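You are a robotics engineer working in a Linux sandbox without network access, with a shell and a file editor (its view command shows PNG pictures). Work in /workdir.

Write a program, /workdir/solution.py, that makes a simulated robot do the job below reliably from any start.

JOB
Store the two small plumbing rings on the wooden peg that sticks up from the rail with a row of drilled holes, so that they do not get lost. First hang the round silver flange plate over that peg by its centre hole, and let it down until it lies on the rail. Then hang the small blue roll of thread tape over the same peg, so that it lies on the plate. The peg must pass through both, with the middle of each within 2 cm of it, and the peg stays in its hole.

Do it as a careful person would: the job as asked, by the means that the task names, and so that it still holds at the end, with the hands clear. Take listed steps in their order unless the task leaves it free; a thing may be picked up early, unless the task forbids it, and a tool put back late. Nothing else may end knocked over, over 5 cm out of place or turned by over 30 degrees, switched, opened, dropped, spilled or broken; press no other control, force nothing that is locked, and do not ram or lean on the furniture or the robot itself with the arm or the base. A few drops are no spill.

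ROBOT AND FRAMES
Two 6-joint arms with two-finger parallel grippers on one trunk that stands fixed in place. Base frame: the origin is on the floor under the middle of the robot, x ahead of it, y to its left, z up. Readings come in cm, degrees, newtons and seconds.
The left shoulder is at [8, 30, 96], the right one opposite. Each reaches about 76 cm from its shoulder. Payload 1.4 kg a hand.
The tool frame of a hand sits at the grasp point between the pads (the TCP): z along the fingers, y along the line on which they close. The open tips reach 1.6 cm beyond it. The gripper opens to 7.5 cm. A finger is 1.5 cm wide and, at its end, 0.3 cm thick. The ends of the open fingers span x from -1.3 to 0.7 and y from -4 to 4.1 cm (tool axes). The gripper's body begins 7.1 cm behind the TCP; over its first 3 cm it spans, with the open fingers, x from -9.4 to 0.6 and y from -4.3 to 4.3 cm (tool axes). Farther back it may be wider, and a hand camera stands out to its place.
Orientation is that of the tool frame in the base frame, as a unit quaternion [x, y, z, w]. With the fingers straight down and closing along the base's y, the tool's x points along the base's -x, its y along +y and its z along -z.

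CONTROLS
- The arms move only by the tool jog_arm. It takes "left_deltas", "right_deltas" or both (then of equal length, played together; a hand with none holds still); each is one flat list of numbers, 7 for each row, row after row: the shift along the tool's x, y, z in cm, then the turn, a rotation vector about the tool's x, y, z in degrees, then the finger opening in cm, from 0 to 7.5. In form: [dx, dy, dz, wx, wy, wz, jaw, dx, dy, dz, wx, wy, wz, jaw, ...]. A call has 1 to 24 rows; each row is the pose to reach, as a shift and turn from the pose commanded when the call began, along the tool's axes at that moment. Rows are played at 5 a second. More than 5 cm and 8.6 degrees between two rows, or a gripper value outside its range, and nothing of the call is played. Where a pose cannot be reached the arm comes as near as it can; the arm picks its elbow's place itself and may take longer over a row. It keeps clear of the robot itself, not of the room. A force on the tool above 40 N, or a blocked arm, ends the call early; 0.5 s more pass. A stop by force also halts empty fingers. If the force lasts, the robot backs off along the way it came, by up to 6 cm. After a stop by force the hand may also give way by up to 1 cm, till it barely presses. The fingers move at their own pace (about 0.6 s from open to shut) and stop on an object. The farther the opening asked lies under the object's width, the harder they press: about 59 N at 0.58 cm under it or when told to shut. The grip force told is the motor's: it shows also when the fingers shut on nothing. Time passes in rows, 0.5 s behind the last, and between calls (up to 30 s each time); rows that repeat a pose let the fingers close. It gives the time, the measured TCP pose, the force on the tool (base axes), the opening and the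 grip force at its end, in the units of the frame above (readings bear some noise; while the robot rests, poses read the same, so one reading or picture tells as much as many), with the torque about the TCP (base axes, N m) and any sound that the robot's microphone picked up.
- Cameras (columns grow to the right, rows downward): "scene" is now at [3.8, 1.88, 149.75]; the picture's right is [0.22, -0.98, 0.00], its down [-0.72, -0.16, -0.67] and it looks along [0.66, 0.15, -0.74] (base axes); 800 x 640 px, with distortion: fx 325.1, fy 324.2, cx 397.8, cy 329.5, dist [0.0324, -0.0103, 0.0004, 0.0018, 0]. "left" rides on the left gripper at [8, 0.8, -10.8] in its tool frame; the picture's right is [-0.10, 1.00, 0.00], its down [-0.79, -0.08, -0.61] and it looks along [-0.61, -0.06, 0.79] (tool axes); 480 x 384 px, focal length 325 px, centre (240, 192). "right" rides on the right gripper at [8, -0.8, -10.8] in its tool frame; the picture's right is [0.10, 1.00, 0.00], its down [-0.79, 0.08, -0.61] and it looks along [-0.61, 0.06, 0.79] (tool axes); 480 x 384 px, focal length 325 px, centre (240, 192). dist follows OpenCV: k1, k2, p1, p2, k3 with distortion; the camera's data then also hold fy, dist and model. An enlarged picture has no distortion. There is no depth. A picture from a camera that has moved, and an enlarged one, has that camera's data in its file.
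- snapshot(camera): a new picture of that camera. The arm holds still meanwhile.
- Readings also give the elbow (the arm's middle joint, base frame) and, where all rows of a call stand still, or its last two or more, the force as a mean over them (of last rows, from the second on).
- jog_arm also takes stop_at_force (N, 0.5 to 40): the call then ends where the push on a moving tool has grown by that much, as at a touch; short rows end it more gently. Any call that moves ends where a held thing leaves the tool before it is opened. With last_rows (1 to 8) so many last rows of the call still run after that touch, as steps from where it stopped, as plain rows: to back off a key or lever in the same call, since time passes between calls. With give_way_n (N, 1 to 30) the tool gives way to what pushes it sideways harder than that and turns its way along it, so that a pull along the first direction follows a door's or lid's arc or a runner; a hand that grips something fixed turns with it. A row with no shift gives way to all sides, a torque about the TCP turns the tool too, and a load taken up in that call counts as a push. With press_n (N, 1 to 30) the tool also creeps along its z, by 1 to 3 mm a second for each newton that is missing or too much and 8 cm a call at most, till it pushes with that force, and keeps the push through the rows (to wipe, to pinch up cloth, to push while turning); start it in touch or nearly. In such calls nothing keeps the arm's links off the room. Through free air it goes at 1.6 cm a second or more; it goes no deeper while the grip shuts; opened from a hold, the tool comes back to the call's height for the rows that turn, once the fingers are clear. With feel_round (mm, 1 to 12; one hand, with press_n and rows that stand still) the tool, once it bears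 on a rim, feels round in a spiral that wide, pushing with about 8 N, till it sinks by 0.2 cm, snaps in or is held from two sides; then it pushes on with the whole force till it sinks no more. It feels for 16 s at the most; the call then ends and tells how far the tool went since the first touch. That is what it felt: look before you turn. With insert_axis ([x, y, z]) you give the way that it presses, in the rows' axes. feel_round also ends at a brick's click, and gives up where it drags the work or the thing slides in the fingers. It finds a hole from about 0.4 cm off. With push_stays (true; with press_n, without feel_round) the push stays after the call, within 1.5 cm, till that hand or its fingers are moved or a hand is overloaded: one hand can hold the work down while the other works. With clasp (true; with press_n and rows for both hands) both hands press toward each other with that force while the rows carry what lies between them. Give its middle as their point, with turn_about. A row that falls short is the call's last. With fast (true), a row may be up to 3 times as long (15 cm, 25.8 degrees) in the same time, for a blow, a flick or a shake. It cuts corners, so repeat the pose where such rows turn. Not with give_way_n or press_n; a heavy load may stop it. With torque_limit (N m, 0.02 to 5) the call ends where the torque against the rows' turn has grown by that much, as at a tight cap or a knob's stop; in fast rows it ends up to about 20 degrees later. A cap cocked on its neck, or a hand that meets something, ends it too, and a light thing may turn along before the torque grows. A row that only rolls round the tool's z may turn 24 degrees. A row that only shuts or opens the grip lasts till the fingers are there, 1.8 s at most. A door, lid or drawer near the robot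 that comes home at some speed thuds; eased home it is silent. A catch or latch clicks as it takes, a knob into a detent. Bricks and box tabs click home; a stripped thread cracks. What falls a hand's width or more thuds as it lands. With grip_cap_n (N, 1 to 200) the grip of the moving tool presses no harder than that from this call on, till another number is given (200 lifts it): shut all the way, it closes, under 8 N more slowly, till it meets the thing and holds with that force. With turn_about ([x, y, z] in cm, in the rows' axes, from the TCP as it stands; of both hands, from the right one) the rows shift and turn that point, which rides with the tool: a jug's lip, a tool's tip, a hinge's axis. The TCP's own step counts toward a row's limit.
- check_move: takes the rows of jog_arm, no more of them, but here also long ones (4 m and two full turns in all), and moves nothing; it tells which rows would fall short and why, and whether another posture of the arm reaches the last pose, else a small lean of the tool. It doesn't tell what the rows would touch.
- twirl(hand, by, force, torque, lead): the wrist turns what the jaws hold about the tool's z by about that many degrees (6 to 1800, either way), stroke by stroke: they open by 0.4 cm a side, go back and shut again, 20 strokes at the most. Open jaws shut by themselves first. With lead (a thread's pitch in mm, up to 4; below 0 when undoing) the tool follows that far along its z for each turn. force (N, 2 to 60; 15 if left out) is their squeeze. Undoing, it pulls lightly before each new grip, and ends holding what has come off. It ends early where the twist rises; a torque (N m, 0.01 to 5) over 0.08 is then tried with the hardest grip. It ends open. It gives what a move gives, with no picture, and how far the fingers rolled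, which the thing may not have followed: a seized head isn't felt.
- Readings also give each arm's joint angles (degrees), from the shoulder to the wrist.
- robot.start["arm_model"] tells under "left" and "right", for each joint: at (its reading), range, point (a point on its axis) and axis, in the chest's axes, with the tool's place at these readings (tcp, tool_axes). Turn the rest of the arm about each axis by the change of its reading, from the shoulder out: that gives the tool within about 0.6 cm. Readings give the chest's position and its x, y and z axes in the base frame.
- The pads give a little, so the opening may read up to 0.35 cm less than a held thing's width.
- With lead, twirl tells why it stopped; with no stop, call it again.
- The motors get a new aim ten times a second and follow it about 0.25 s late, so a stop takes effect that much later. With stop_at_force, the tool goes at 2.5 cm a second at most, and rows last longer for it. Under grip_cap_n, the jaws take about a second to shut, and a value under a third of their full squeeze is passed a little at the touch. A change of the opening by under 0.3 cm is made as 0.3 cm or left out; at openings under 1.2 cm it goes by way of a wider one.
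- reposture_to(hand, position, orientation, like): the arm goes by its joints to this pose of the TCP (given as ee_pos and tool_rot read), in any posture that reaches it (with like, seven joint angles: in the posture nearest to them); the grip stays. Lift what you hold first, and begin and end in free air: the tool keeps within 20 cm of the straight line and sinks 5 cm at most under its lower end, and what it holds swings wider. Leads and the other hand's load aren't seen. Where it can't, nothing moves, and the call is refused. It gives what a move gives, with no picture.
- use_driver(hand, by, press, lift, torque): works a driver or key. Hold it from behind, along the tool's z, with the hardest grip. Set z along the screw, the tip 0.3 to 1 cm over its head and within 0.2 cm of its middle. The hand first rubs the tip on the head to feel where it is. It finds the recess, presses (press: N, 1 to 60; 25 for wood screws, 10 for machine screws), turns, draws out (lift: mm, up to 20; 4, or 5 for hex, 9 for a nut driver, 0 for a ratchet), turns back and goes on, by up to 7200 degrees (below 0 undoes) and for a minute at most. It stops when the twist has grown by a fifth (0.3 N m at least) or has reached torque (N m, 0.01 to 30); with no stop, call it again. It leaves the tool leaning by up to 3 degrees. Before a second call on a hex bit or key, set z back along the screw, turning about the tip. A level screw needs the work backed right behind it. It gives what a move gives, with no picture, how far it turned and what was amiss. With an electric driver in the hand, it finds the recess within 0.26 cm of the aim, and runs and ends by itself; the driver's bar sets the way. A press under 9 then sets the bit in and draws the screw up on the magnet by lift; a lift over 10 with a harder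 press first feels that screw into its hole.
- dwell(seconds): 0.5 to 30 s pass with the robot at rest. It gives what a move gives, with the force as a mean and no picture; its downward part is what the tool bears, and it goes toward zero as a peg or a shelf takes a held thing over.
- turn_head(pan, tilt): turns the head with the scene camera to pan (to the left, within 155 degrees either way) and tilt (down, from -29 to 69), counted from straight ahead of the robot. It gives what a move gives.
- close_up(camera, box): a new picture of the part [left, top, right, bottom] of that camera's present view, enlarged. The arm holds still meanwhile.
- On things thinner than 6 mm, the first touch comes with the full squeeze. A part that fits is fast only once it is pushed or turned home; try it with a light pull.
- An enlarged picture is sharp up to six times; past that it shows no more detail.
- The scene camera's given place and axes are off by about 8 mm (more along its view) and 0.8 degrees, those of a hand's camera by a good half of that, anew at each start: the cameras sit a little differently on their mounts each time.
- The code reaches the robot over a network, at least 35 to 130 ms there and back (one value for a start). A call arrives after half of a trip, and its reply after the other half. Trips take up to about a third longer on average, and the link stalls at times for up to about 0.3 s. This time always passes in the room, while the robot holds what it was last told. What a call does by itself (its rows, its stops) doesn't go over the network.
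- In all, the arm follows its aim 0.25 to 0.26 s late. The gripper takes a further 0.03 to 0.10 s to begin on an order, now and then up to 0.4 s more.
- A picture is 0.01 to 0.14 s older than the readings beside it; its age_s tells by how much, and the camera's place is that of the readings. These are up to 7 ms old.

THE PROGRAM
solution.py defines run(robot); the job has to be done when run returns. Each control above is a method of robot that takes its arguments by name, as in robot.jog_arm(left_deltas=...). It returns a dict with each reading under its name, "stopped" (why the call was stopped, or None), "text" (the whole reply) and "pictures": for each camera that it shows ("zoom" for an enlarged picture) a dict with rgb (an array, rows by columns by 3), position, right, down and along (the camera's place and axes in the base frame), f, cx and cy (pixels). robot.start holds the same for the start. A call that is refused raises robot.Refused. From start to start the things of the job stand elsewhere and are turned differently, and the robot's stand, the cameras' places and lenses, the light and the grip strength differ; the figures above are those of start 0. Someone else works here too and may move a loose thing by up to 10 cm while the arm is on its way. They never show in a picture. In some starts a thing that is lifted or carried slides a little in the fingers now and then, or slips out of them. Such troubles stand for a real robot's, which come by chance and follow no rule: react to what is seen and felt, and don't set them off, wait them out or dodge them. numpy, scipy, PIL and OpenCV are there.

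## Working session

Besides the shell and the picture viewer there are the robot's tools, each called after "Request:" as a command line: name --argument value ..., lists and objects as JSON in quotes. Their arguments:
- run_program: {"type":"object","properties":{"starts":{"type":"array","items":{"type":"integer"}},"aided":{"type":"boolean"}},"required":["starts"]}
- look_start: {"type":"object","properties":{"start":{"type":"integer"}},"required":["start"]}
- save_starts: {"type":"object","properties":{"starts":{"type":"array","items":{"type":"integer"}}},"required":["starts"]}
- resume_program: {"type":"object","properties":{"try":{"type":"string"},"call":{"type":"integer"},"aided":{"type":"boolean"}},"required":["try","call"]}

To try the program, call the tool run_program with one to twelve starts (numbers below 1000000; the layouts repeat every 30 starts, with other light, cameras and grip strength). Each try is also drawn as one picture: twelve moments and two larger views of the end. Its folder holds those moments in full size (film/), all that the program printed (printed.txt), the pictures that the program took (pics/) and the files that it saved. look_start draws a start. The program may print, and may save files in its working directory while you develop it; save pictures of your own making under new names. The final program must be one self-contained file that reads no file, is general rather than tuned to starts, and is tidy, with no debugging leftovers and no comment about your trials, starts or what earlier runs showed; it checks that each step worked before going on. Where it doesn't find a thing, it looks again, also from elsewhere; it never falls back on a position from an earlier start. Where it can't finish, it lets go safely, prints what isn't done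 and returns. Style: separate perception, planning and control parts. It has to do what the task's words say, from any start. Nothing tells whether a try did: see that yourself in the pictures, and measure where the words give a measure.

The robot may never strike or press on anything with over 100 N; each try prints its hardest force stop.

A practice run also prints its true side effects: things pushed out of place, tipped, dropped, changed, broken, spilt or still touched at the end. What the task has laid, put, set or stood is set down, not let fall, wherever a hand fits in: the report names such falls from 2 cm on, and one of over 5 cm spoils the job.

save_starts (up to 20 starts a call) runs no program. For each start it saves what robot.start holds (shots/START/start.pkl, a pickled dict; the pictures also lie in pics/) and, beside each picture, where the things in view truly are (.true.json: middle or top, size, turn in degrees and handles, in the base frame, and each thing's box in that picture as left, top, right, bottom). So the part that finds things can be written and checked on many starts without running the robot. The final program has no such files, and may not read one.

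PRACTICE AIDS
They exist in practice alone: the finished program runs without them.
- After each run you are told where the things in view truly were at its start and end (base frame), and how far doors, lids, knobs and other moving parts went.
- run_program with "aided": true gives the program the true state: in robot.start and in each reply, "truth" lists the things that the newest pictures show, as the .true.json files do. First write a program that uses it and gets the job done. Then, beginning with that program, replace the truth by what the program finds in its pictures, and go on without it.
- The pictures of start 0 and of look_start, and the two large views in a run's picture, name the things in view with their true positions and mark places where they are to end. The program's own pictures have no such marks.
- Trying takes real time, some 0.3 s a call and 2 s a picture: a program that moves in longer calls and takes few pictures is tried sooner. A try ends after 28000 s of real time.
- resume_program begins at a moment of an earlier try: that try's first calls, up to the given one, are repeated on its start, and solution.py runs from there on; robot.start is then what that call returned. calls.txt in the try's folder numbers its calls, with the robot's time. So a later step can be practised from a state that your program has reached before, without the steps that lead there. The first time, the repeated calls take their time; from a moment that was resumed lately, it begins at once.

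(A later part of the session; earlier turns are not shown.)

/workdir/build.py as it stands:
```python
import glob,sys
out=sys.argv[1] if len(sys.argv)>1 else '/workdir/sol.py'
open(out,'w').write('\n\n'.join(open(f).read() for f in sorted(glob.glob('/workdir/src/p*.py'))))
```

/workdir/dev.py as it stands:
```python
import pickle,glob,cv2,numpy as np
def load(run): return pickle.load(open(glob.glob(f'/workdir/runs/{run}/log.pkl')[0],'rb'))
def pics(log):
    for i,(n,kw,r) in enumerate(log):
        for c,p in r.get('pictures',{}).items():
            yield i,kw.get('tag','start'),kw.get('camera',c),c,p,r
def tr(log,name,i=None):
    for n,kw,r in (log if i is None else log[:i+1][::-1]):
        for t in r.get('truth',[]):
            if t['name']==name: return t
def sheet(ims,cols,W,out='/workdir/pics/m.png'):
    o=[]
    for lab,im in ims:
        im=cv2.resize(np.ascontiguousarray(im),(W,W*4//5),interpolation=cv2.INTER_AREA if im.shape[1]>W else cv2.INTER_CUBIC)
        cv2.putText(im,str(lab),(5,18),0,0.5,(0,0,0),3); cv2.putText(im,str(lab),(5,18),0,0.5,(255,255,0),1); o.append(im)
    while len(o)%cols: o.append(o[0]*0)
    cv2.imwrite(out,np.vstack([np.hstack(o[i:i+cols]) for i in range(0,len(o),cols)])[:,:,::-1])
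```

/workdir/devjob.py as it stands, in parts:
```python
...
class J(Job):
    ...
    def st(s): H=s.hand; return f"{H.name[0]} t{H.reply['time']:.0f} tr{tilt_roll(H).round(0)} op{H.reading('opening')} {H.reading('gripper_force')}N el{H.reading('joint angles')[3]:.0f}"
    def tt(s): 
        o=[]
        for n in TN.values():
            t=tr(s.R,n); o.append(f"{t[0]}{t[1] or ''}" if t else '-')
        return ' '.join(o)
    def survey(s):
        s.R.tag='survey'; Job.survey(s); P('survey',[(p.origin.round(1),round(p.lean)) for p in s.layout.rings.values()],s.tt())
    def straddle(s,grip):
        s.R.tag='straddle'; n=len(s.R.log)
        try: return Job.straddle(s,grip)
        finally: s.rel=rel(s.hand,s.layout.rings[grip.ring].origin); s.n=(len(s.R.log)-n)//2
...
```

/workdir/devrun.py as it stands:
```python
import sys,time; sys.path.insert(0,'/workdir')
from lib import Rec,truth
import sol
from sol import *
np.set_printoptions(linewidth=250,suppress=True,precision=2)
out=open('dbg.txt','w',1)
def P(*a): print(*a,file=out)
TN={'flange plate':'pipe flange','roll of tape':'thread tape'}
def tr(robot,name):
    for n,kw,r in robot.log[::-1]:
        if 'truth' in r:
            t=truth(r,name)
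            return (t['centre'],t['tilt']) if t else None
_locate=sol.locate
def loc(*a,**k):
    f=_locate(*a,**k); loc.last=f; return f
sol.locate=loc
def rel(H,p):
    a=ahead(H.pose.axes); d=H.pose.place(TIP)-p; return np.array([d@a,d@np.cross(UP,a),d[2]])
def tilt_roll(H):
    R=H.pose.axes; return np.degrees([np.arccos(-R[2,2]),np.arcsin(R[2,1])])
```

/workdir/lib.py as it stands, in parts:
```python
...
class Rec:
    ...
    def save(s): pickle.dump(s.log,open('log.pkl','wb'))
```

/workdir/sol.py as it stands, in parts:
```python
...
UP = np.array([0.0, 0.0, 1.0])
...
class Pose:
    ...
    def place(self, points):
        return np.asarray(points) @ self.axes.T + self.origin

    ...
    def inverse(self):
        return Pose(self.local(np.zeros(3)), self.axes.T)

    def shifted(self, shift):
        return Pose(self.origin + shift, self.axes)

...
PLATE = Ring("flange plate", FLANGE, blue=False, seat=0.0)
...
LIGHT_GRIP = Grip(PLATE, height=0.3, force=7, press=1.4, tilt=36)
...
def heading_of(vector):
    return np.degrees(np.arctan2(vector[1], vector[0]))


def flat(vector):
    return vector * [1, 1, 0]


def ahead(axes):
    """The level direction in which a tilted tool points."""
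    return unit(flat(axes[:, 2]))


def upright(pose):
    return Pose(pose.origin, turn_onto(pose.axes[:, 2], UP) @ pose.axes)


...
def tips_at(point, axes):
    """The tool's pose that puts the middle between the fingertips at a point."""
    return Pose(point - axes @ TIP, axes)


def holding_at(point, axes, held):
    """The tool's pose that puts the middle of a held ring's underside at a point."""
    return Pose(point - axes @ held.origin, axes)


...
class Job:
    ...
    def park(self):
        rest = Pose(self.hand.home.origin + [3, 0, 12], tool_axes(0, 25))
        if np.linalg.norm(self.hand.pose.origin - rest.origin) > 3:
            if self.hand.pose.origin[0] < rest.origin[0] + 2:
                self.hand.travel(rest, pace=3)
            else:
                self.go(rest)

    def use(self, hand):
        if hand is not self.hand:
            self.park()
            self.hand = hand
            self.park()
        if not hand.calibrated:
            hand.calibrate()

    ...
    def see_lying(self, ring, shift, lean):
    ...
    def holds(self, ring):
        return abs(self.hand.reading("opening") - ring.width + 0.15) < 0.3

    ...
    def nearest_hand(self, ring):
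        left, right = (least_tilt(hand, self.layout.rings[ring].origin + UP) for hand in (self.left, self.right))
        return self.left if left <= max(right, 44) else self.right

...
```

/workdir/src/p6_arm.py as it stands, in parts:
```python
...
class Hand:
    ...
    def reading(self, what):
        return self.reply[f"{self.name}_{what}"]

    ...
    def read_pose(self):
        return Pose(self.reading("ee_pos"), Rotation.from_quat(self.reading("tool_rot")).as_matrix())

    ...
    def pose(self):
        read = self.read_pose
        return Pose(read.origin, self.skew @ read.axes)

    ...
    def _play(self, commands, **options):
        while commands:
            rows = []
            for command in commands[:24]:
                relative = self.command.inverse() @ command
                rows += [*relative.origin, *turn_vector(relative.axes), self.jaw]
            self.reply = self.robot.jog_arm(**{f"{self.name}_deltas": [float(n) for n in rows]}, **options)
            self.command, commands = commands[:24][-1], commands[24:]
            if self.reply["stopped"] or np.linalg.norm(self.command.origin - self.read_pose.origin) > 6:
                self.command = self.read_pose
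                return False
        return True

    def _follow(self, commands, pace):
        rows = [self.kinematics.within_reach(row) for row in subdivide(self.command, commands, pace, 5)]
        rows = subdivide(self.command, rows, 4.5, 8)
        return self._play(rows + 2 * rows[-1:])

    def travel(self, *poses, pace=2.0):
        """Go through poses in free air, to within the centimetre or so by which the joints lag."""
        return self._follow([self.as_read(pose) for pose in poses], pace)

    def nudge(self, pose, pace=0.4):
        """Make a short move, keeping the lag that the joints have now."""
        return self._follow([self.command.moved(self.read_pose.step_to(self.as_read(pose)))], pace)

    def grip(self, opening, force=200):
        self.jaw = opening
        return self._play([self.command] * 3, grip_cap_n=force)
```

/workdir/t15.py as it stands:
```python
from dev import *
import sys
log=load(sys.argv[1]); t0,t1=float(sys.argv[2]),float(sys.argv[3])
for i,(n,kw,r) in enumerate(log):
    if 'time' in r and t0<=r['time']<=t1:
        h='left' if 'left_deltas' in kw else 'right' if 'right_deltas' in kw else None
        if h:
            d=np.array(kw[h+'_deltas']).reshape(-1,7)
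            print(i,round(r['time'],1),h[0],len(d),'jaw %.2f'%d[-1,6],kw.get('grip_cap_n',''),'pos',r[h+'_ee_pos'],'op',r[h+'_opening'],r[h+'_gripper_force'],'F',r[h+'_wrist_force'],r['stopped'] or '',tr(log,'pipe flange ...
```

```bash
cd /workdir; cat > t17.py <<'E'
import json,glob,sys,numpy as np
rows=[]
for f in sorted(sum([glob.glob(f'runs/{a}_*/res.jsonl') for a in sys.argv[1:]],[])):
    rs=[json.loads(l) for l in open(f)]
    for r in rs: r['run']=f.split('/')[1]
    rows+=rs
    print(f.split('/')[1],''.join('C' if r['carry'] else 'l' if r['lift'] else '.' if r['op']>5.7 else 'x' for r in rs),set(r['hand'] for r in rs))
for k in rows[0]:
    if k in('head','tr','op','gf','dz','F','rel','c','lift','carry','run','gf2','op2'): continue
    vs=sorted(set(r[k] for r in rows))
    if len(vs)>1: print(k,'  '.join(f"{v}: {sum(r['lift'] for r in rows if r[k]==v)}/{sum(r['carry'] for r in rows if r[k]==v)}/{sum(r[k]==v for r in rows)}" for v in vs))
for name,f in (('tilt',lambda r:r['tr'][0]),('roll',lambda r:r['tr'][1]),('op',lambda r:r['op']),('gf',lambda r:r['gf']),('F',lambda r:r['F']),('fa',lambda r:r['rel'][0]),('z',lambda r:r['rel'][2]),('head',lambda r:r['head'])):
    s=sorted(rows,key=f); print(name,'  '.join(f"{f(p[0]):.2f}..{f(p[-1]):.2f}: {sum(r['lift'] for r in p)}/{sum(r['carry'] for r in p)}/{len(p)}" for p in np.array_split(s,5)))
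E
python t17.py 024; cut -c1-170 runs/024_start35/dbg.txt; python - <<'E'
import json
for l in open('/workdir/runs/024_start35/res.jsonl'):
    r=json.loads(l); print(r['c'],r['op'],r['lift'],r['carry'],r['cap'],r['jaw'],r['rows'])
E
```

```text
024_start34 x.CCx.xxl.xxxxx.Cxxx..xCC.x.xxx...xxxxxx {'left'}
024_start35 x..xxxxxx {'left'}
024_start37 .lxxxx.xxx.xx.xx...xx.xxx...xC..x.xxxxxx {'left'}
024_start48 xxxx.xxx...xxxxxCx.x.xxx..xxxxxxx.xxxxx. {'right', 'left'}
hoff -25: 2/1/15  -15: 1/1/21  -5: 0/0/24  5: 0/0/18  15: 2/2/28  25: 4/3/23
tilt 28: 4/2/34  34: 1/1/30  40: 4/4/26  46: 0/0/39
fa -0.5: 3/3/30  0.0: 6/4/66  0.5: 0/0/33
press 0.7: 3/1/47  1.5: 2/2/50  3.0: 4/4/32
draw 0.0: 4/3/68  0.3: 5/4/61
cap 3: 1/1/24  4: 3/1/24  5: 2/2/31  7: 3/3/21  10: 0/0/29
jaw 0.0: 5/4/69  4.96: 4/3/60
rows 3: 4/3/67  6: 5/4/62
pace 0.15: 2/1/45  0.3: 3/2/49  0.8: 4/4/35
roll -2.5: 1/1/29  0.0: 6/4/62  2.5: 2/2/38
hand left: 9/7/108  right: 0/0/21
tilt 29.30..37.87: 2/1/26  37.94..42.42: 4/4/26  42.62..47.22: 2/1/26  47.49..49.70: 1/1/26  49.75..54.40: 0/0/25
roll -3.43..-0.89: 0/0/26  -0.84..-0.07: 1/1/26  -0.07..0.27: 5/3/26  0.29..0.84: 3/3/26  0.88..3.78: 0/0/25
op 0.00..3.14: 0/0/26  3.26..4.90: 0/0/26  4.90..5.28: 0/0/26  5.40..5.96: 1/0/26  5.96..6.10: 8/7/25
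gf 0.00..0.10: 0/0/26  0.10..0.30: 0/0/26  0.30..3.40: 2/2/26  3.50..6.80: 7/5/26  7.40..38.60: 0/0/25
F -1.10..1.90: 1/0/26  1.90..3.30: 1/0/26  3.30..4.80: 2/2/26  5.00..6.30: 2/2/26  6.50..10.70: 3/3/25
fa -0.19..0.14: 7/5/26  0.14..0.48: 1/1/26  0.50..0.81: 1/1/26  0.81..1.20: 0/0/26  1.21..2.99: 0/0/25
z -0.53..0.18: 6/5/26  0.19..0.28: 2/2/26  0.29..0.70: 1/0/26  0.71..0.85: 0/0/26  0.86..1.15: 0/0/25
head -62.51..-46.06: 2/1/26  -45.92..-32.22: 1/1/26  -32.19..-17.68: 1/1/26  -17.43..-6.17: 4/3/26  -6.06..49.27: 1/1/25
survey [(array([55.1, -0.4, 89.3]), 0), (array([56.6, 14.5, 89.5]), 0)] [55.0, 0.0, 90.5] [56.6, 14.8, 90.7]
SETBACK the flange plate is not where it was l t314 tr[42.  1.] op7.48 0.0N el44 [49.2, 2.3, 90.5] [56.6, 14.8, 90.7]
survey [(array([49.3,  2.1, 89. ]), 0), (array([56.8, 14.5, 89.3]), 0)] [49.0, 2.4, 90.5] [56.6, 14.8, 90.7]
SETBACK the flange plate is not where it was l t379 tr[46.  0.] op7.5 0.0N el74 [18.3, 7.1, 5.1] [56.9, 12.0, 90.7]
survey [(array([61.6, 23.7, 89.8]), 46), (array([56.9, 11.7, 89.6]), 0)] [18.3, 7.1, 5.1] [56.9, 12.0, 90.7]
SETBACK there is no way to the flange plate l t393 tr[46. -0.] op7.5 0.2N el73 [18.3, 7.1, 5.1] [56.9, 12.0, 90.7]
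survey [(array([61. , 23.4, 90.5]), 46), (array([56.9, 11.7, 89.6]), 0)] [18.3, 7.1, 5.1] [56.9, 12.0, 90.7]
SETBACK there is no way to the flange plate l t412 tr[34. -0.] op7.5 0.1N el61 [18.3, 7.1, 5.1] [56.9, 12.0, 90.7]
survey [(array([62.2, 24. , 89.3]), 46), (array([56.8, 11.7, 89.6]), 0)] [18.3, 7.1, 5.1] [56.9, 12.0, 90.7]
SETBACK there is no way to the flange plate l t429 tr[47. -2.] op7.5 0.1N el83 [18.3, 7.1, 5.1] [56.9, 12.0, 90.7]
survey [(array([60.2, 23. , 91.3]), 46), (array([56.8, 11.7, 89.6]), 0)] [18.3, 7.1, 5.1] [56.9, 12.0, 90.7]
SETBACK there is no way to the flange plate l t448 tr[41. -2.] op7.5 0.0N el72 [18.3, 7.1, 5.1] [56.9, 12.0, 90.7]
survey [(array([61.6, 23.7, 89.8]), 46), (array([56.9, 11.7, 89.6]), 0)] [18.3, 7.1, 5.1] [56.9, 12.0, 90.7]
SETBACK there is no way to the flange plate l t461 tr[48. -1.] op7.5 0.1N el77 [18.3, 7.1, 5.1] [56.9, 12.0, 90.7]
survey [(array([61.1, 23.5, 90.3]), 46), (array([56.8, 11.7, 89.6]), 0)] [18.3, 7.1, 5.1] [56.9, 12.0, 90.7]
SETBACK there is no way to the flange plate l t480 tr[41. -1.] op7.5 0.0N el74 [18.3, 7.1, 5.1] [56.9, 12.0, 90.7]
survey [(array([61.5, 23.7, 89.9]), 46), (array([56.8, 11.7, 89.6]), 0)] [18.3, 7.1, 5.1] [56.9, 12.0, 90.7]
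[54.7, 0.3, 90.5] 4.86 False False 3 4.96 6
[53.9, 0.9, 90.5] 6.1 False False 4 4.96 3
[54.3, 0.9, 90.5] 6.05 False False 7 0.0 6
[55.3, 0.2, 90.5] 3.14 False False 4 0.0 3
[54.7, 0.4, 90.5] 4.9 False False 4 4.96 3
[54.3, 1.0, 90.5] 4.98 False False 7 4.96 6
[53.0, 2.0, 90.5] 3.7 False False 7 0.0 6
[50.7, 2.2, 90.5] 0.0 False False 4 0.0 3
[18.3, 7.1, 5.1] 5.1 False False 10 4.96 6
```

```bash
cd /workdir; python - <<'E'
import json,numpy as np
for run in ('34','35'):
  for k,l in enumerate(open(f'/workdir/runs/024_start{run}/res.jsonl')):
    r=json.loads(l)
    if k<22: print(k,r['c'],'op',r['op'],int(r['lift']),'hoff',r['hoff'],'t',r['tilt'],'fa',r['fa'],'press',r['press'],r['draw'],'cap',r['cap'],'roll',r['roll'],np.round(r['tr']),'rel',np.round(r['rel'],2),'dz %.2f'%r['dz'],'F',r['F'])
E
python t15.py 024_start35 285 380 | cut -c1-150
```

```text
0 [54.2, -0.7, 90.5] op 2.85 0 hoff 25 t 40 fa -0.5 press 1.5 0.3 cap 4 roll -2.5 [45. -3.] rel [0.85 0.08 0.9 ] dz 0.51 F 3.4
1 [54.1, -0.8, 90.5] op 6.02 0 hoff -15 t 40 fa -0.5 press 0.7 0.0 cap 4 roll 0.0 [41.  0.] rel [ 0.06 -0.05  0.2 ] dz 0.02 F 3.4
2 [54.2, -0.7, 90.5] op 6.02 1 hoff 25 t 28 fa -0.5 press 3.0 0.3 cap 7 roll 0.0 [38. -0.] rel [-0.17  0.16  0.1 ] dz -0.06 F 5.3
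3 [55.2, 0.4, 90.5] op 6.02 1 hoff 25 t 40 fa 0.0 press 1.5 0.0 cap 7 roll 0.0 [42.  0.] rel [0.13 0.26 0.17] dz -0.02 F 5.6
4 [54.5, 1.3, 90.5] op 0.0 0 hoff -15 t 46 fa 0.5 press 3.0 0.0 cap 7 roll 0.0 [51.  1.] rel [1.84 0.04 0.07] dz -0.01 F 7.8
5 [53.6, 2.4, 90.5] op 6.02 0 hoff -5 t 28 fa 0.0 press 1.5 0.0 cap 3 roll 0.0 [30.  0.] rel [0.2  0.1  0.18] dz 0.02 F 4.1
6 [53.4, 2.2, 90.5] op 5.6 0 hoff 15 t 40 fa 0.0 press 1.5 0.0 cap 10 roll 2.5 [43.  1.] rel [ 0.74 -0.32  0.45] dz 0.25 F 6.0
7 [53.9, 2.4, 90.5] op 4.86 0 hoff -25 t 40 fa 0.0 press 0.7 0.3 cap 10 roll 2.5 [42.  2.] rel [0.27 0.07 0.7 ] dz 0.38 F 0.6
8 [56.3, 1.2, 90.5] op 5.95 1 hoff 25 t 28 fa 0.0 press 0.7 0.0 cap 4 roll 0.0 [34.  0.] rel [-0.09  0.11  0.3 ] dz 0.14 F -1.1
9 [55.1, 1.6, 90.5] op 5.89 0 hoff 25 t 46 fa 0.0 press 1.5 0.3 cap 5 roll 2.5 [49.  0.] rel [ 0.2  -0.37  0.23] dz -0.01 F 5.1
10 [55.5, 1.5, 90.5] op 3.26 0 hoff -15 t 46 fa -0.5 press 1.5 0.0 cap 10 roll 2.5 [51.  2.] rel [1.17 0.1  1.03] dz 0.82 F 6.0
11 [54.0, 2.1, 90.5] op 4.54 0 hoff 15 t 46 fa 0.5 press 1.5 0.0 cap 5 roll 0.0 [49. -0.] rel [ 1.24 -0.11  0.27] dz 0.08 F 4.5
12 [56.0, -0.1, 90.5] op 4.86 0 hoff 25 t 28 fa 0.0 press 1.5 0.3 cap 5 roll -2.5 [38. -2.] rel [0.2  0.09 0.81] dz 0.46 F 2.4
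13 [55.9, -1.1, 90.5] op 0.1 0 hoff 15 t 34 fa 0.0 press 0.7 0.3 cap 3 roll 0.0 [36. -0.] rel [0.21 0.12 1.07] dz 0.80 F 2.6
14 [55.4, -1.2, 90.5] op 4.9 0 hoff 5 t 28 fa 0.5 press 1.5 0.3 cap 10 roll 0.0 [37. -0.] rel [ 0.81 -0.12  0.81] dz 0.63 F 1.7
15 [55.7, -1.3, 90.5] op 5.76 0 hoff -15 t 46 fa 0.5 press 3.0 0.3 cap 4 roll 0.0 [50.  1.] rel [0.81 0.2  0.23] dz 0.11 F 7.8
16 [55.2, -0.8, 90.5] op 5.98 1 hoff -25 t 40 fa 0.0 press 0.7 0.3 cap 7 roll 0.0 [41. -0.] rel [ 0.06 -0.02  0.26] dz 0.05 F 4.4
17 [56.3, 0.0, 90.5] op 5.5 0 hoff -25 t 46 fa -0.5 press 3.0 0.0 cap 10 roll 0.0 [49.  1.] rel [1.07 0.42 0.46] dz 0.38 F 10.1
18 [56.5, 0.0, 90.5] op 0.0 0 hoff -5 t 34 fa 0.5 press 0.7 0.0 cap 10 roll 0.0 [37.  0.] rel [1.36 0.08 1.05] dz 0.30 F 0.7
19 [57.2, -0.9, 90.5] op 0.06 0 hoff 5 t 46 fa 0.0 press 1.5 0.3 cap 10 roll -2.5 [51. -1.] rel [0.93 0.4  1.  ] dz 0.77 F 6.6
20 [56.9, -0.8, 90.5] op 5.82 0 hoff -15 t 28 fa 0.0 press 3.0 0.0 cap 5 roll 0.0 [39.  1.] rel [0.5  0.03 0.19] dz 0.07 F 5.9
21 [56.7, 0.0, 90.5] op 5.95 0 hoff -5 t 28 fa 0.0 press 3.0 0.3 cap 10 roll -2.5 [38. -1.] rel [-0.01  0.3   0.15] dz -0.01 F 5.2
0 [54.7, 0.3, 90.5] op 4.86 0 hoff -5 t 46 fa 0.5 press 1.5 0.0 cap 3 roll 2.5 [49.  2.] rel [ 1.49 -0.03  0.19] dz -0.03 F 5.0
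1 [53.9, 0.9, 90.5] op 6.1 0 hoff 25 t 34 fa 0.0 press 0.7 0.3 cap 4 roll 0.0 [35. -0.] rel [-0.09  0.09  0.2 ] dz 0.00 F 1.4
2 [54.3, 0.9, 90.5] op 6.05 0 hoff -15 t 28 fa 0.0 press 1.5 0.3 cap 7 roll 0.0 [34.  0.] rel [0.03 0.02 0.17] dz 0.01 F 2.2
3 [55.3, 0.2, 90.5] op 3.14 0 hoff -25 t 28 fa 0.5 press 1.5 0.0 cap 4 roll -2.5 [37. -0.] rel [1.19 0.35 0.83] dz 0.67 F 2.5
4 [54.7, 0.4, 90.5] op 4.9 0 hoff -5 t 34 fa 0.5 press 0.7 0.0 cap 4 roll 0.0 [36.  0.] rel [ 1.06 -0.07  0.5 ] dz 0.31 F 1.9
5 [54.3, 1.0, 90.5] op 4.98 0 hoff -15 t 46 fa -0.5 press 1.5 0.0 cap 7 roll -2.5 [49. -1.] rel [0.65 0.37 0.43] dz 0.24 F 5.6
6 [53.0, 2.0, 90.5] op 3.7 0 hoff -5 t 34 fa 0.0 press 1.5 0.0 cap 7 roll -2.5 [37. -2.] rel [0.86 0.3  0.27] dz 0.04 F 5.6
7 [50.7, 2.2, 90.5] op 0.0 0 hoff 25 t 28 fa 0.5 press 0.7 0.0 cap 4 roll 0.0 [31.  0.] rel [0.71 0.12 0.15] dz -0.32 F -0.6
8 [18.3, 7.1, 5.1] op 5.1 0 hoff 25 t 46 fa 0.0 press 0.7 0.0 cap 10 roll 0.0 [46.  0.] rel [-0.11  0.23 -0.53] dz 0.01 F 1.3
209 285.6 l 3 jaw 6.60 200 pos [50.88, 2.83, 91.38] op 6.6 0.1 F [4.2, -2.3, 2.5]  [50.7, 2.2, 90.5]
210 288.1 l 3 jaw 5.00 5 pos [51.18, 2.71, 91.52] op 5.1 0.0 F [6.8, -3.5, 1.6] stopped in row 3 (left hand): the held thing left the tool; the comman
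211 289.6 l 17 jaw 5.00  pos [51.22, 2.71, 91.54] op 5.1 0.2 F [2.6, -1.6, 0.9] stopped in row 1 (left hand): the held thing left the tool; the comman
212 291.0 l 3 jaw 7.50 200 pos [51.23, 2.73, 91.53] op 7.5 0.1 F [1.6, -1.4, 1.6]  [49.2, 2.3, 90.5]
213 293.4 l 9 jaw 7.50  pos [51.23, 2.75, 94.11] op 7.5 0.1 F [-3.9, 3.1, -1.2]  [49.2, 2.3, 90.5]
214 294.7 l 3 jaw 7.50 200 pos [51.23, 2.75, 94.11] op 7.5 0.0 F [-4.4, 2.0, -1.8]  [49.2, 2.3, 90.5]
215 297.6 l 11 jaw 7.50  pos [53.59, 2.05, 94.79] op 7.5 0.0 F [5.6, -3.5, 1.3]  [49.2, 2.3, 90.5]
217 301.9 l 14 jaw 7.50  pos [53.33, 1.49, 91.19] op 7.49 0.1 F [5.0, -2.5, 3.1]  [49.2, 2.3, 90.5]
219 305.5 l 12 jaw 7.50  pos [55.54, -1.64, 91.97] op 7.5 0.0 F [-5.9, 4.3, -1.0]  [49.2, 2.3, 90.5]
221 308.6 l 9 jaw 7.50  pos [56.45, -2.26, 91.15] op 7.49 0.1 F [-8.8, 5.5, 2.0]  [49.2, 2.3, 90.5]
223 310.9 l 7 jaw 7.50  pos [56.89, -2.47, 91.03] op 7.49 0.2 F [-10.5, 5.8, 5.7]  [49.2, 2.3, 90.5]
225 314.2 l 10 jaw 7.50  pos [57.17, -2.75, 90.89] op 7.48 0.0 F [-4.6, 4.1, 16.4]  [49.2, 2.3, 90.5]
227 316.0 l 3 jaw 7.50 200 pos [57.18, -2.75, 90.89] op 7.48 0.0 F [-4.6, 4.3, 16.4]  [49.2, 2.3, 90.5]
228 320.0 l 17 jaw 7.50  pos [43.08, 29.46, 95.92] op 7.5 0.1 F [2.0, 0.0, -0.5]  [49.0, 2.4, 90.5]
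233 326.5 l 12 jaw 7.50  pos [58.17, 19.03, 94.1] op 7.5 0.0 F [-5.3, 2.3, -0.1]  [49.0, 2.4, 90.5]
236 329.1 l 3 jaw 7.50 200 pos [58.18, 19.02, 94.11] op 7.5 0.1 F [-4.8, 1.6, -1.4]  [49.0, 2.4, 90.5]
237 332.1 l 12 jaw 7.50  pos [47.86, 2.9, 90.8] op 7.48 0.0 F [0.7, 1.3, 1.9]  [18.3, 7.1, 5.0]
239 336.1 l 14 jaw 7.50  pos [47.37, 0.96, 93.7] op 7.5 0.1 F [-3.5, 2.9, -1.5]  [18.3, 7.1, 5.1]
241 340.1 l 13 jaw 7.50  pos [46.34, 0.96, 96.77] op 7.5 0.0 F [1.0, -0.4, -1.4]  [18.3, 7.1, 5.1]
243 344.2 l 14 jaw 7.50  pos [43.5, 1.33, 100.48] op 7.5 0.0 F [2.5, -1.7, 0.8]  [18.3, 7.1, 5.1]
245 346.2 l 4 jaw 7.50  pos [43.54, 1.62, 100.9] op 7.5 0.1 F [-0.4, 0.2, -2.8]  [18.3, 7.1, 5.1]
247 347.9 l 4 jaw 7.50  pos [43.59, 1.87, 101.19] op 7.5 0.1 F [0.5, -0.4, -2.6]  [18.3, 7.1, 5.1]
249 350.3 l 7 jaw 7.50  pos [43.36, 2.61, 102.77] op 7.5 0.0 F [-0.9, -0.4, -1.7]  [18.3, 7.1, 5.1]
251 352.9 l 7 jaw 7.50  pos [42.82, 3.51, 104.3] op 7.5 0.1 F [0.2, -1.0, -1.0]  [18.3, 7.1, 5.1]
253 354.6 l 4 jaw 7.50  pos [42.39, 3.22, 104.71] op 7.5 0.1 F [-0.7, 1.5, -1.1]  [18.3, 7.1, 5.1]
255 356.3 l 4 jaw 7.50  pos [42.27, 3.61, 105.08] op 7.5 0.1 F [0.9, -2.9, 1.0]  [18.3, 7.1, 5.1]
257 358.3 l 5 jaw 7.50  pos [41.88, 4.23, 104.99] op 7.5 0.0 F [1.5, -2.6, 0.6]  [18.3, 7.1, 5.1]
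259 359.9 l 4 jaw 7.50  pos [41.96, 4.83, 105.2] op 7.5 0.1 F [2.8, -3.2, 2.1]  [18.3, 7.1, 5.1]
261 361.6 l 4 jaw 7.50  pos [41.44, 5.08, 104.47] op 7.5 0.0 F [3.6, -4.0, 2.9]  [18.3, 7.1, 5.1]
262 363.0 l 3 jaw 6.61 200 pos [41.4, 5.1, 104.46] op 6.6 0.0 F [2.7, -1.9, 1.3]  [18.3, 7.1, 5.1]
263 365.6 l 6 jaw 4.96 10 pos [41.4, 5.09, 104.47] op 5.1 0.0 F [1.0, -0.8, 0.4]  [18.3, 7.1, 5.1]
264 370.5 l 21 jaw 4.96  pos [41.29, 5.19, 107.57] op 5.1 0.1 F [-2.8, 2.1, -2.4]  [18.3, 7.1, 5.1]
265 371.9 l 3 jaw 7.50 200 pos [41.27, 5.16, 107.61] op 7.5 0.0 F [-2.5, 2.8, -3.5]  [18.3, 7.1, 5.1]
266 374.3 l 9 jaw 7.50  pos [41.21, 5.18, 110.07] op 7.5 0.1 F [-2.9, 2.6, -3.0]  [18.3, 7.1, 5.1]
267 375.6 l 3 jaw 7.50 200 pos [41.21, 5.17, 110.07] op 7.5 0.1 F [-2.3, 4.1, -3.1]  [18.3, 7.1, 5.1]
268 379.3 l 15 jaw 7.50  pos [40.38, 7.58, 109.86] op 7.5 0.0 F [2.7, -2.0, 2.3]  [18.3, 7.1, 5.1]
```

```bash
cd /workdir; python - <<'E'
import json,numpy as np
for run in ('34','35','37','48'):
  for k,l in enumerate(open(f'/workdir/runs/024_start{run}/res.jsonl')):
    r=json.loads(l)
    if r['op']>5.93: print(run,r['hand'][0],'op',r['op'],'gf',r['gf'],r.get('gf2',''),'C' if r['carry'] else 'l' if r['lift'] else '.','head %.0f'%r['head'],'press',r['press'],r['draw'],'cap',r['cap'],r['jaw'],r['rows'],'pace',r['pace'],np.round(r['tr'],1),np.round(r['rel'],2),'dz %.2f'%r['dz'],'F',r['F'])
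E
for r in 019_start35 019_start48 020_start35 020_start37 020_start41 020_start42 020_start43 021_start42 022_start41; do echo == $r; head -c 700 runs/$r/dbg.txt | cut -c1-170; done 2>&1 | head -70
```

```text
34 l op 6.02 gf 6.1  . head -46 press 0.7 0.0 cap 4 0.0 6 pace 0.8 [41.4  0.2] [ 0.06 -0.05  0.2 ] dz 0.02 F 3.4
34 l op 6.02 gf 5.9 5.1 C head -6 press 3.0 0.3 cap 7 0.0 6 pace 0.8 [38.4 -0.3] [-0.17  0.16  0.1 ] dz -0.06 F 5.3
34 l op 6.02 gf 6.8 6.8 C head -6 press 1.5 0.0 cap 7 4.96 6 pace 0.3 [41.5  0.4] [0.13 0.26 0.17] dz -0.02 F 5.6
34 l op 6.02 gf 6.1  . head -36 press 1.5 0.0 cap 3 4.96 3 pace 0.3 [29.6  0.2] [0.2  0.1  0.18] dz 0.02 F 4.1
34 l op 5.95 gf 3.5 1.0 l head -11 press 0.7 0.0 cap 4 0.0 3 pace 0.3 [34.2  0.2] [-0.09  0.11  0.3 ] dz 0.14 F -1.1
34 l op 5.98 gf 6.8 6.9 C head -56 press 0.7 0.3 cap 7 4.96 3 pace 0.15 [41.1 -0. ] [ 0.06 -0.02  0.26] dz 0.05 F 4.4
34 l op 5.95 gf 11.8  . head -36 press 3.0 0.3 cap 10 0.0 3 pace 0.8 [37.9 -0.8] [-0.01  0.3   0.15] dz -0.01 F 5.2
34 l op 6.08 gf 2.6 2.6 C head -46 press 3.0 0.3 cap 4 0.0 3 pace 0.8 [40.3 -0. ] [-0.08  0.44  0.14] dz -0.02 F 7.7
34 l op 6.05 gf 3.0 3.7 C head -16 press 3.0 0.0 cap 3 0.0 6 pace 0.8 [37.   0.4] [ 0.15 -0.29  0.12] dz 0.05 F 8.2
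34 l op 6.02 gf 4.6  . head -27 press 1.5 0.0 cap 4 0.0 3 pace 0.15 [42.6 -0.1] [ 0.33 -0.12  0.16] dz 0.00 F 5.1
34 l op 6.05 gf 7.8  . head -56 press 3.0 0.3 cap 5 0.0 6 pace 0.8 [38.3  0.3] [-0.18 -0.03  0.09] dz 0.02 F 2.8
34 l op 5.95 gf 6.1  . head -37 press 0.7 0.0 cap 5 4.96 3 pace 0.8 [35.3 -0.9] [-0.06  0.13  0.29] dz 0.01 F 2.6
34 l op 6.02 gf 6.7  . head -26 press 0.7 0.3 cap 7 0.0 6 pace 0.15 [36.1 -0.2] [-0.05  0.05  0.28] dz 0.02 F 1.9
35 l op 6.1 gf 6.0  . head -6 press 0.7 0.3 cap 4 4.96 3 pace 0.15 [34.7 -0.1] [-0.09  0.09  0.2 ] dz 0.00 F 1.4
35 l op 6.05 gf 7.5  . head -46 press 1.5 0.3 cap 7 0.0 6 pace 0.8 [33.9  0.2] [0.03 0.02 0.17] dz 0.01 F 2.2
37 l op 6.01 gf 5.3  . head -57 press 0.7 0.3 cap 3 4.96 3 pace 0.15 [45.2  0. ] [ 0.12 -0.23  0.23] dz 0.04 F 3.5
37 l op 6.03 gf 5.7 5.3 l head -61 press 0.7 0.3 cap 4 4.96 6 pace 0.15 [47.2 -0. ] [-0.   -0.2   0.18] dz -0.02 F 3.2
37 l op 5.98 gf 8.3  . head -40 press 1.5 0.3 cap 10 4.96 6 pace 0.3 [46.4 -0. ] [ 0.07 -0.22  0.19] dz 0.04 F 3.5
37 l op 5.94 gf 1.8  . head -32 press 0.7 0.3 cap 3 4.96 3 pace 0.3 [34.8  0.1] [-0.07  0.01  0.31] dz 0.16 F 0.5
37 l op 6.03 gf 4.9  . head -52 press 3.0 0.3 cap 4 0.0 3 pace 0.3 [44.6  0. ] [ 0.35 -0.31  0.05] dz 0.01 F 6.5
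37 l op 5.96 gf 8.3  . head -27 press 3.0 0.3 cap 5 4.96 3 pace 0.3 [39.5  0.6] [ 0.36 -0.4   0.13] dz -0.01 F 6.5
37 l op 6.03 gf 5.8  . head -32 press 1.5 0.3 cap 3 0.0 6 pace 0.8 [49.  -0.1] [0.02 0.02 0.13] dz 0.01 F 3.3
37 l op 6.03 gf 5.1  . head -42 press 1.5 0.3 cap 5 0.0 6 pace 0.15 [38.4  0. ] [-0.01 -0.06  0.14] dz 0.00 F 2.3
37 l op 6.03 gf 5.3 5.0 C head -22 press 3.0 0.0 cap 5 0.0 3 pace 0.8 [43. -0.] [ 0.58 -0.07  0.08] dz -0.01 F 8.2
37 l op 5.96 gf 11.3  . head -22 press 0.7 0.3 cap 10 4.96 6 pace 0.3 [42.2 -0.1] [-0.1   0.08  0.23] dz 0.04 F 1.9
37 l op 5.97 gf 3.4  . head -42 press 0.7 0.3 cap 3 4.96 6 pace 0.8 [37.5 -0.1] [ 0.16 -0.04  0.28] dz 0.11 F 1.3
48 l op 5.96 gf 2.8  . head -48 press 1.5 0.0 cap 3 4.96 3 pace 0.3 [48.1 -0.1] [0.42 0.05 0.23] dz 0.05 F 2.8
48 l op 5.98 gf 5.8 5.2 C head -12 press 1.5 0.3 cap 5 4.96 6 pace 0.3 [48.4  0.7] [ 0.14 -0.18  0.26] dz 0.01 F 3.8
48 l op 6.05 gf 3.0  . head -18 press 0.7 0.3 cap 5 4.96 6 pace 0.3 [47.5  1.1] [-0.19 -0.19  0.29] dz -0.03 F 0.5
48 r op 6.0 gf 5.6  . head 40 press 1.5 0.0 cap 4 0.0 3 pace 0.15 [42.4  0.3] [ 0.14 -0.33  0.1 ] dz -0.01 F 4.8
== 019_start35
inspect [] 0.16 [65.32 18.22 92.55] [-1.58 -1.02  0.  ]
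straddle flange plate [0.07 0.22 0.21] t30.8 tr[36.77  0.4 ] op7.49 0.0N el53.8
seize True t41.3 tr[37.17  0.28] op6.02 5.8N el48.9 [-0.06  0.02  0.25]
SETBACK the flange plate has slipped out of the fingers t44.9 tr[38.2   0.63] op3.12 0.0N el54.7
inspect [] 0.16 [65.28 18.18 92.6 ] [-1.37 -1.32 -0.01]
straddle flange plate [0.2  0.03 0.2 ] t77.7 tr[37.18  0.19] op7.5 0.1N el57.9
seize True t88.1 tr[37.84  0.15] op5.98 4.9N el51.3 [0.   0.02 0.3 ]
SETBACK the flange plate has slipped out of the fingers t93.0 tr[42.9   0.41] op3.99 0.0N el74.2
inspect [] 0.16 [65.25 18.18 92.61] [-1.32 -1.27 -0.01]
straddle flange plate [ 0.17 -0.13  0.
== 019_start48
inspect [] 0.21 [70.02 12.97 94.17] [0.44 3.1  0.  ]
straddle flange plate [-5.54  0.5   0.3 ] t102.3 tr[45.36  0.1 ] op7.5 0.0N el28.6
seize False t117.9 tr[46.   0.1] op0.0 4.5N el28.1 False
SETBACK there is no way to the flange plate t117.9 tr[46.   0.1] op0.0 4.5N el28.1
inspect [] 0.21 [69.98 12.99 94.19] [ 0.33  2.96 -0.01]
SETBACK there is no way to the flange plate t135.3 tr[46.02 -1.95] op7.5 0.1N el62.9
inspect [] 0.2 [69.98 12.99 94.2 ] [ 0.4   3.01 -0.01]
SETBACK there is no way to the flange plate t153.0 tr[47.1  -0.21] op7.5 0.0N el65.7
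== 020_start35
roll o op5.27 13.9N tilt42 [0.07 0 5.22] [0.07 1 5.22] [0.09 1 5.22] 
roll o op5.16 11.7N tilt42 [0.04 0 5.16] [0.05 0 5.16] [0.08 0 5.16] 
flange x op6.04 3.9N tilt37 [0.02 0 6.04] [0.03 0 6.04] [0.12 0 6.04] 
flange x op6.0 6.8N tilt37 LOST pace 0.4 after 8.1 stopped in row 24 (left hand): the held thing left the tool; the commanded pose is now the measured one
flange x x x op6.02 5.3N tilt37 [0.02 0 6.02] [0.03 0 6.02] [0.10 0 6.02] 
flange x x op6.02 5.9N tilt38 [0.06 0 6.02] [0.06 0 6.02] [0.08 0 6.02] 
== 020_start37
roll o op5.33 13.1N tilt40 [0.10 0 5.33] [0.13 0 5.31] [0.13 0 5.31] 
roll o op5.33 13.4N tilt40 [0.00 0 5.33] [0.01 0 5.26] [0.01 0 5.26] 
flange moved x op6.01 5.9N tilt49 [0.04 0 6.01] [0.11 0 6.01] [0.13 0 6.01] 
flange moved x op6.01 4.7N tilt49 LOST pace 0.4 after 3.5 stopped in row 1 (left hand): the held thing left the tool; the commanded pose is now the measured one
flange moved x x op6.01 5.4N tilt50 LOST pace 0.4 after 12.6 stopped in row 15 (left hand): the held thing left the tool; the commanded pose is now the measured one
flange moved op6.01 5.6N tilt50 LOST pace 0.4 after 7.3 stopped in row 14 (left hand): the held thing left the tool; the commanded pose is now the measured o
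== 020_start41
roll o op5.28 10.4N tilt40 [0.01 0 5.28] [0.01 0 5.28] [0.01 0 5.28] 
roll o op5.25 11.3N tilt42 [0.02 0 5.25] [0.01 0 5.25] [0.03 0 5.25] 
flange op6.09 3.3N tilt35 LOST pace 0.4 after 2.4 stopped in row 1 (left hand): the held thing left the tool; the commanded pose is now the measured one
flange op6.02 6.0N tilt37 [0.13 1 6.02] [0.13 1 6.02] [0.12 0 6.02] 
flange op6.05 5.8N tilt38 [0.05 0 6.05] [0.06 0 6.02] [0.06 0 6.02] 
flange op6.02 5.8N tilt37 [0.05 0 6.02] [0.10 0 6.02] [0.13 0 6.02] 
== 020_start42
roll o op5.31 13.8N tilt43 [0.01 0 5.31] [0.02 0 5.31] [0.02 0 5.31] 
roll o op5.33 15.3N tilt42 [0.02 0 5.33] [0.01 0 5.33] [0.02 0 5.33] 
flange op6.07 3.2N tilt37 LOST pace 0.4 after 4.3 stopped in row 8 (left hand): the held thing left the tool; the commanded pose is now the measured one
flange op6.03 8.0N tilt37 LOST pace 0.4 after 4.3 stopped in row 13 (left hand): the held thing left the tool; the commanded pose is now the measured one
flange op6.03 5.2N tilt39 [0.05 0 6.03] [0.07 0 6.03] [0.06 0 6.03] 
flange x op6.05 3.4N tilt37 LOST pace 0.4 after 3.9 stopped in row 5 (left hand): the held thing left the tool; the commanded pose is now the measured one
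== 020_start43
roll o op5.29 15.7N tilt40 [0.01 0 5.29] [0.02 0 5.29] [0.03 0 5.29] 
roll o op5.29 16.0N tilt40 [0.04 0 5.29] [0.04 0 5.29] [0.05 0 5.29] 
flange op5.98 3.6N tilt35 LOST pace 0.4 after 3.6 stopped in row 11 (left hand): the held thing left the tool; the commanded pose is now the measured one
flange x op5.98 5.5N tilt36 [0.10 0 5.98] [0.10 0 5.98] [0.09 0 5.98] 
flange op6.05 4.0N tilt36 LOST pace 0.4 after 6.8 stopped in row 17 (left hand): the held thing left the tool; the commanded pose is now the measured one
flange op5.98 6.1N tilt39 [0.13 1 5.98] LOST pace 1.2 after 4.0 stopped in row 9 (left hand): the held thing left the tool; the commanded pose is now the measured one
== 021_start42
TRIAL 5 1.5 1.0
  shut 0.62 [-0.27  0.04  0.26] 0.2 [51.85 -0.04] 6.03 6.0 [-5.1, 2.1, 0.4] ([61.3, -5.7, 90.5], 0)
  up   0.65 [-0.25  0.13  0.34] 2.2 [49.05  0.04] 6.01 4.1 [-3.6, 2.0, -2.2] ([61.4, -5.6, 92.6], 2)
   [(10, 4.12, 0.1)]
TRIAL 5 3 1.7
lost
TRIAL 12 3 1.7
lost
TRIAL 25 3 1.7
lost
TRIAL 7 3 2.5
lost
TRIAL 12 1.5 1
lost
```

```bash
cd /workdir; sed -i 's/self.read_pose.origin) > 6:/self.read_pose.origin) > 12:/' src/p6_arm.py; python build.py; cat > exp_grip.py <<'E'
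from devjob import *
import json,os
def run(robot,N,draw_params):
    robot=Rec(robot); res=open('res.jsonl','w',1)
    rng=np.random.default_rng(int(abs(robot.start['left_ee_pos'][0]*1e4+robot.start['right_ee_pos'][1]*1e2)))
    j=J(robot); j.V=False
    def keep():
        for n,kw,r in robot.log[:-30]: r.pop('pictures',None)
    try:
        j.survey(); home=None; k=0; errs=0; axes=None; edge=tr(robot,'pipe flange')[0][0]-5
        while k<N and errs<4:
            keep()
            try:
                L=j.layout; q=draw_params(rng)
                if axes is None:
                    j.use(j.nearest_hand(PLATE)); H=j.hand
                    axes=j.straddle(LIGHT_GRIP); a=ahead(axes); home=L.rings[PLATE].origin+0.7*a
                else:
                    lying=j.see_lying(PLATE,1.0,1.5)
                    H.nudge(tips_at(lying.place(1.6*UP),axes),pace=1)
                    H.nudge(tips_at(lying.place(.1*UP),axes),pace=.6)
                    j.see_lying(PLATE,.5,1.2)
                lying=L.rings[PLATE]
                if tr(robot,'pipe flange')[0][0]<edge+2: P('EDGE'); break
                if (home-lying.origin)@a>1.5:
                    H.nudge(tips_at(lying.place(-.5*UP)-1.5*a,axes)); H.grip(6.2,5); H.grip(4.6,5); H.grip(7.5)
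                    L.rings[PLATE]=lying.shifted(.7*a); H.nudge(H.pose.shifted(2.5*UP),pace=1); P('push',j.tt()); errs+=.2; continue
                c0=H.command
                def step(d,pace=.6): return H._follow([H.command.shifted(d)],pace)
                H.nudge(tips_at(lying.place(.2*UP)+q['fa']*a,axes)); c0=H.command
                if q['first']: H.grip(PLATE.width+.45); H.grip(5.,q['first'])
                step(-q['press']*(UP+.3*a))
                for n in range(3):
                    r=rel(H,lying.origin); e=r[0]-q['fa']
                    if abs(e)<.15: break
                    step(-1.2*e*a)
                if not q['first']: H.grip(PLATE.width+.45)
                z0=H.read_pose.origin[2]; F=np.array(H.reading('wrist_force'))
                H.grip(5.,q['cap'])
                o=dict(q,hand=H.name,head=heading_of(axes[:,2]),tr=tilt_roll(H).tolist(),op=H.reading('opening'),gf=H.reading('gripper_force'),dz=H.read_pose.origin[2]-z0,F=F[2],Fa=F@a,n=n,rel=rel(H,lying.origin).tolist(),c=tr(robot,'pipe flange')[0])
                closed=j.holds(PLATE); j.held=H.pose.inverse()@lying
                ok=H._follow([c0,c0.shifted(2.5*UP)],q['pace'])
                o['lift']=bool(closed and j.holds(PLATE)); o['carry']=False
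                if o['lift']:
                    o['gf2']=H.reading('gripper_force'); back=flat(home-lying.origin)
                    p=H.pose.shifted(.5*UP); side=np.array([0,4.,0])*(1 if H.name=='right' else -1)
                    H.travel(p.shifted(side),p.shifted(back),pace=1.2)
                    o['carry']=bool(j.holds(PLATE))
                    if o['carry']:
                        for _ in range(3):
                            H.nudge(holding_at(np.r_[home[:2],lying.origin[2]-.3],H.pose.axes,j.held))
                            if H.pose.place(j.held.origin)[2]<lying.origin[2]+.3: break
                    L.rings[PLATE]=upright(H.pose@j.held); L.rings[PLATE].origin[2]=lying.origin[2]
                H.grip(7.5)
                H.travel(tips_at(L.rings[PLATE].origin+3.2*UP-.5*a,axes),pace=1)
                print(json.dumps(o),file=res); k+=1
            except Setback as e:
                errs+=1; P('SETBACK',e,j.st(),j.tt()); j.hand.grip(7.5); j.survey(); axes=None
                if PLATE not in j.layout.rings: break
        j.park()
    finally: keep(); robot.save()
def wide(rng):
    c=lambda *a: a[rng.integers(len(a))]
    return dict(fa=c(-.2,0.,.2),press=c(1.5,3.,5.,7.),cap=c(3,5,7,12),first=c(0,0,3),pace=c(.4,1.))
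E
cat > solution.py <<'E'
import sys; sys.path.insert(0,'/workdir')
import exp_grip
def run(robot): exp_grip.run(robot,36,exp_grip.wide)
E
sed -i "s/'run','gf2','op2')/'run','gf2','op2','Fa')/" t17.py
```

```text
(no output)
```

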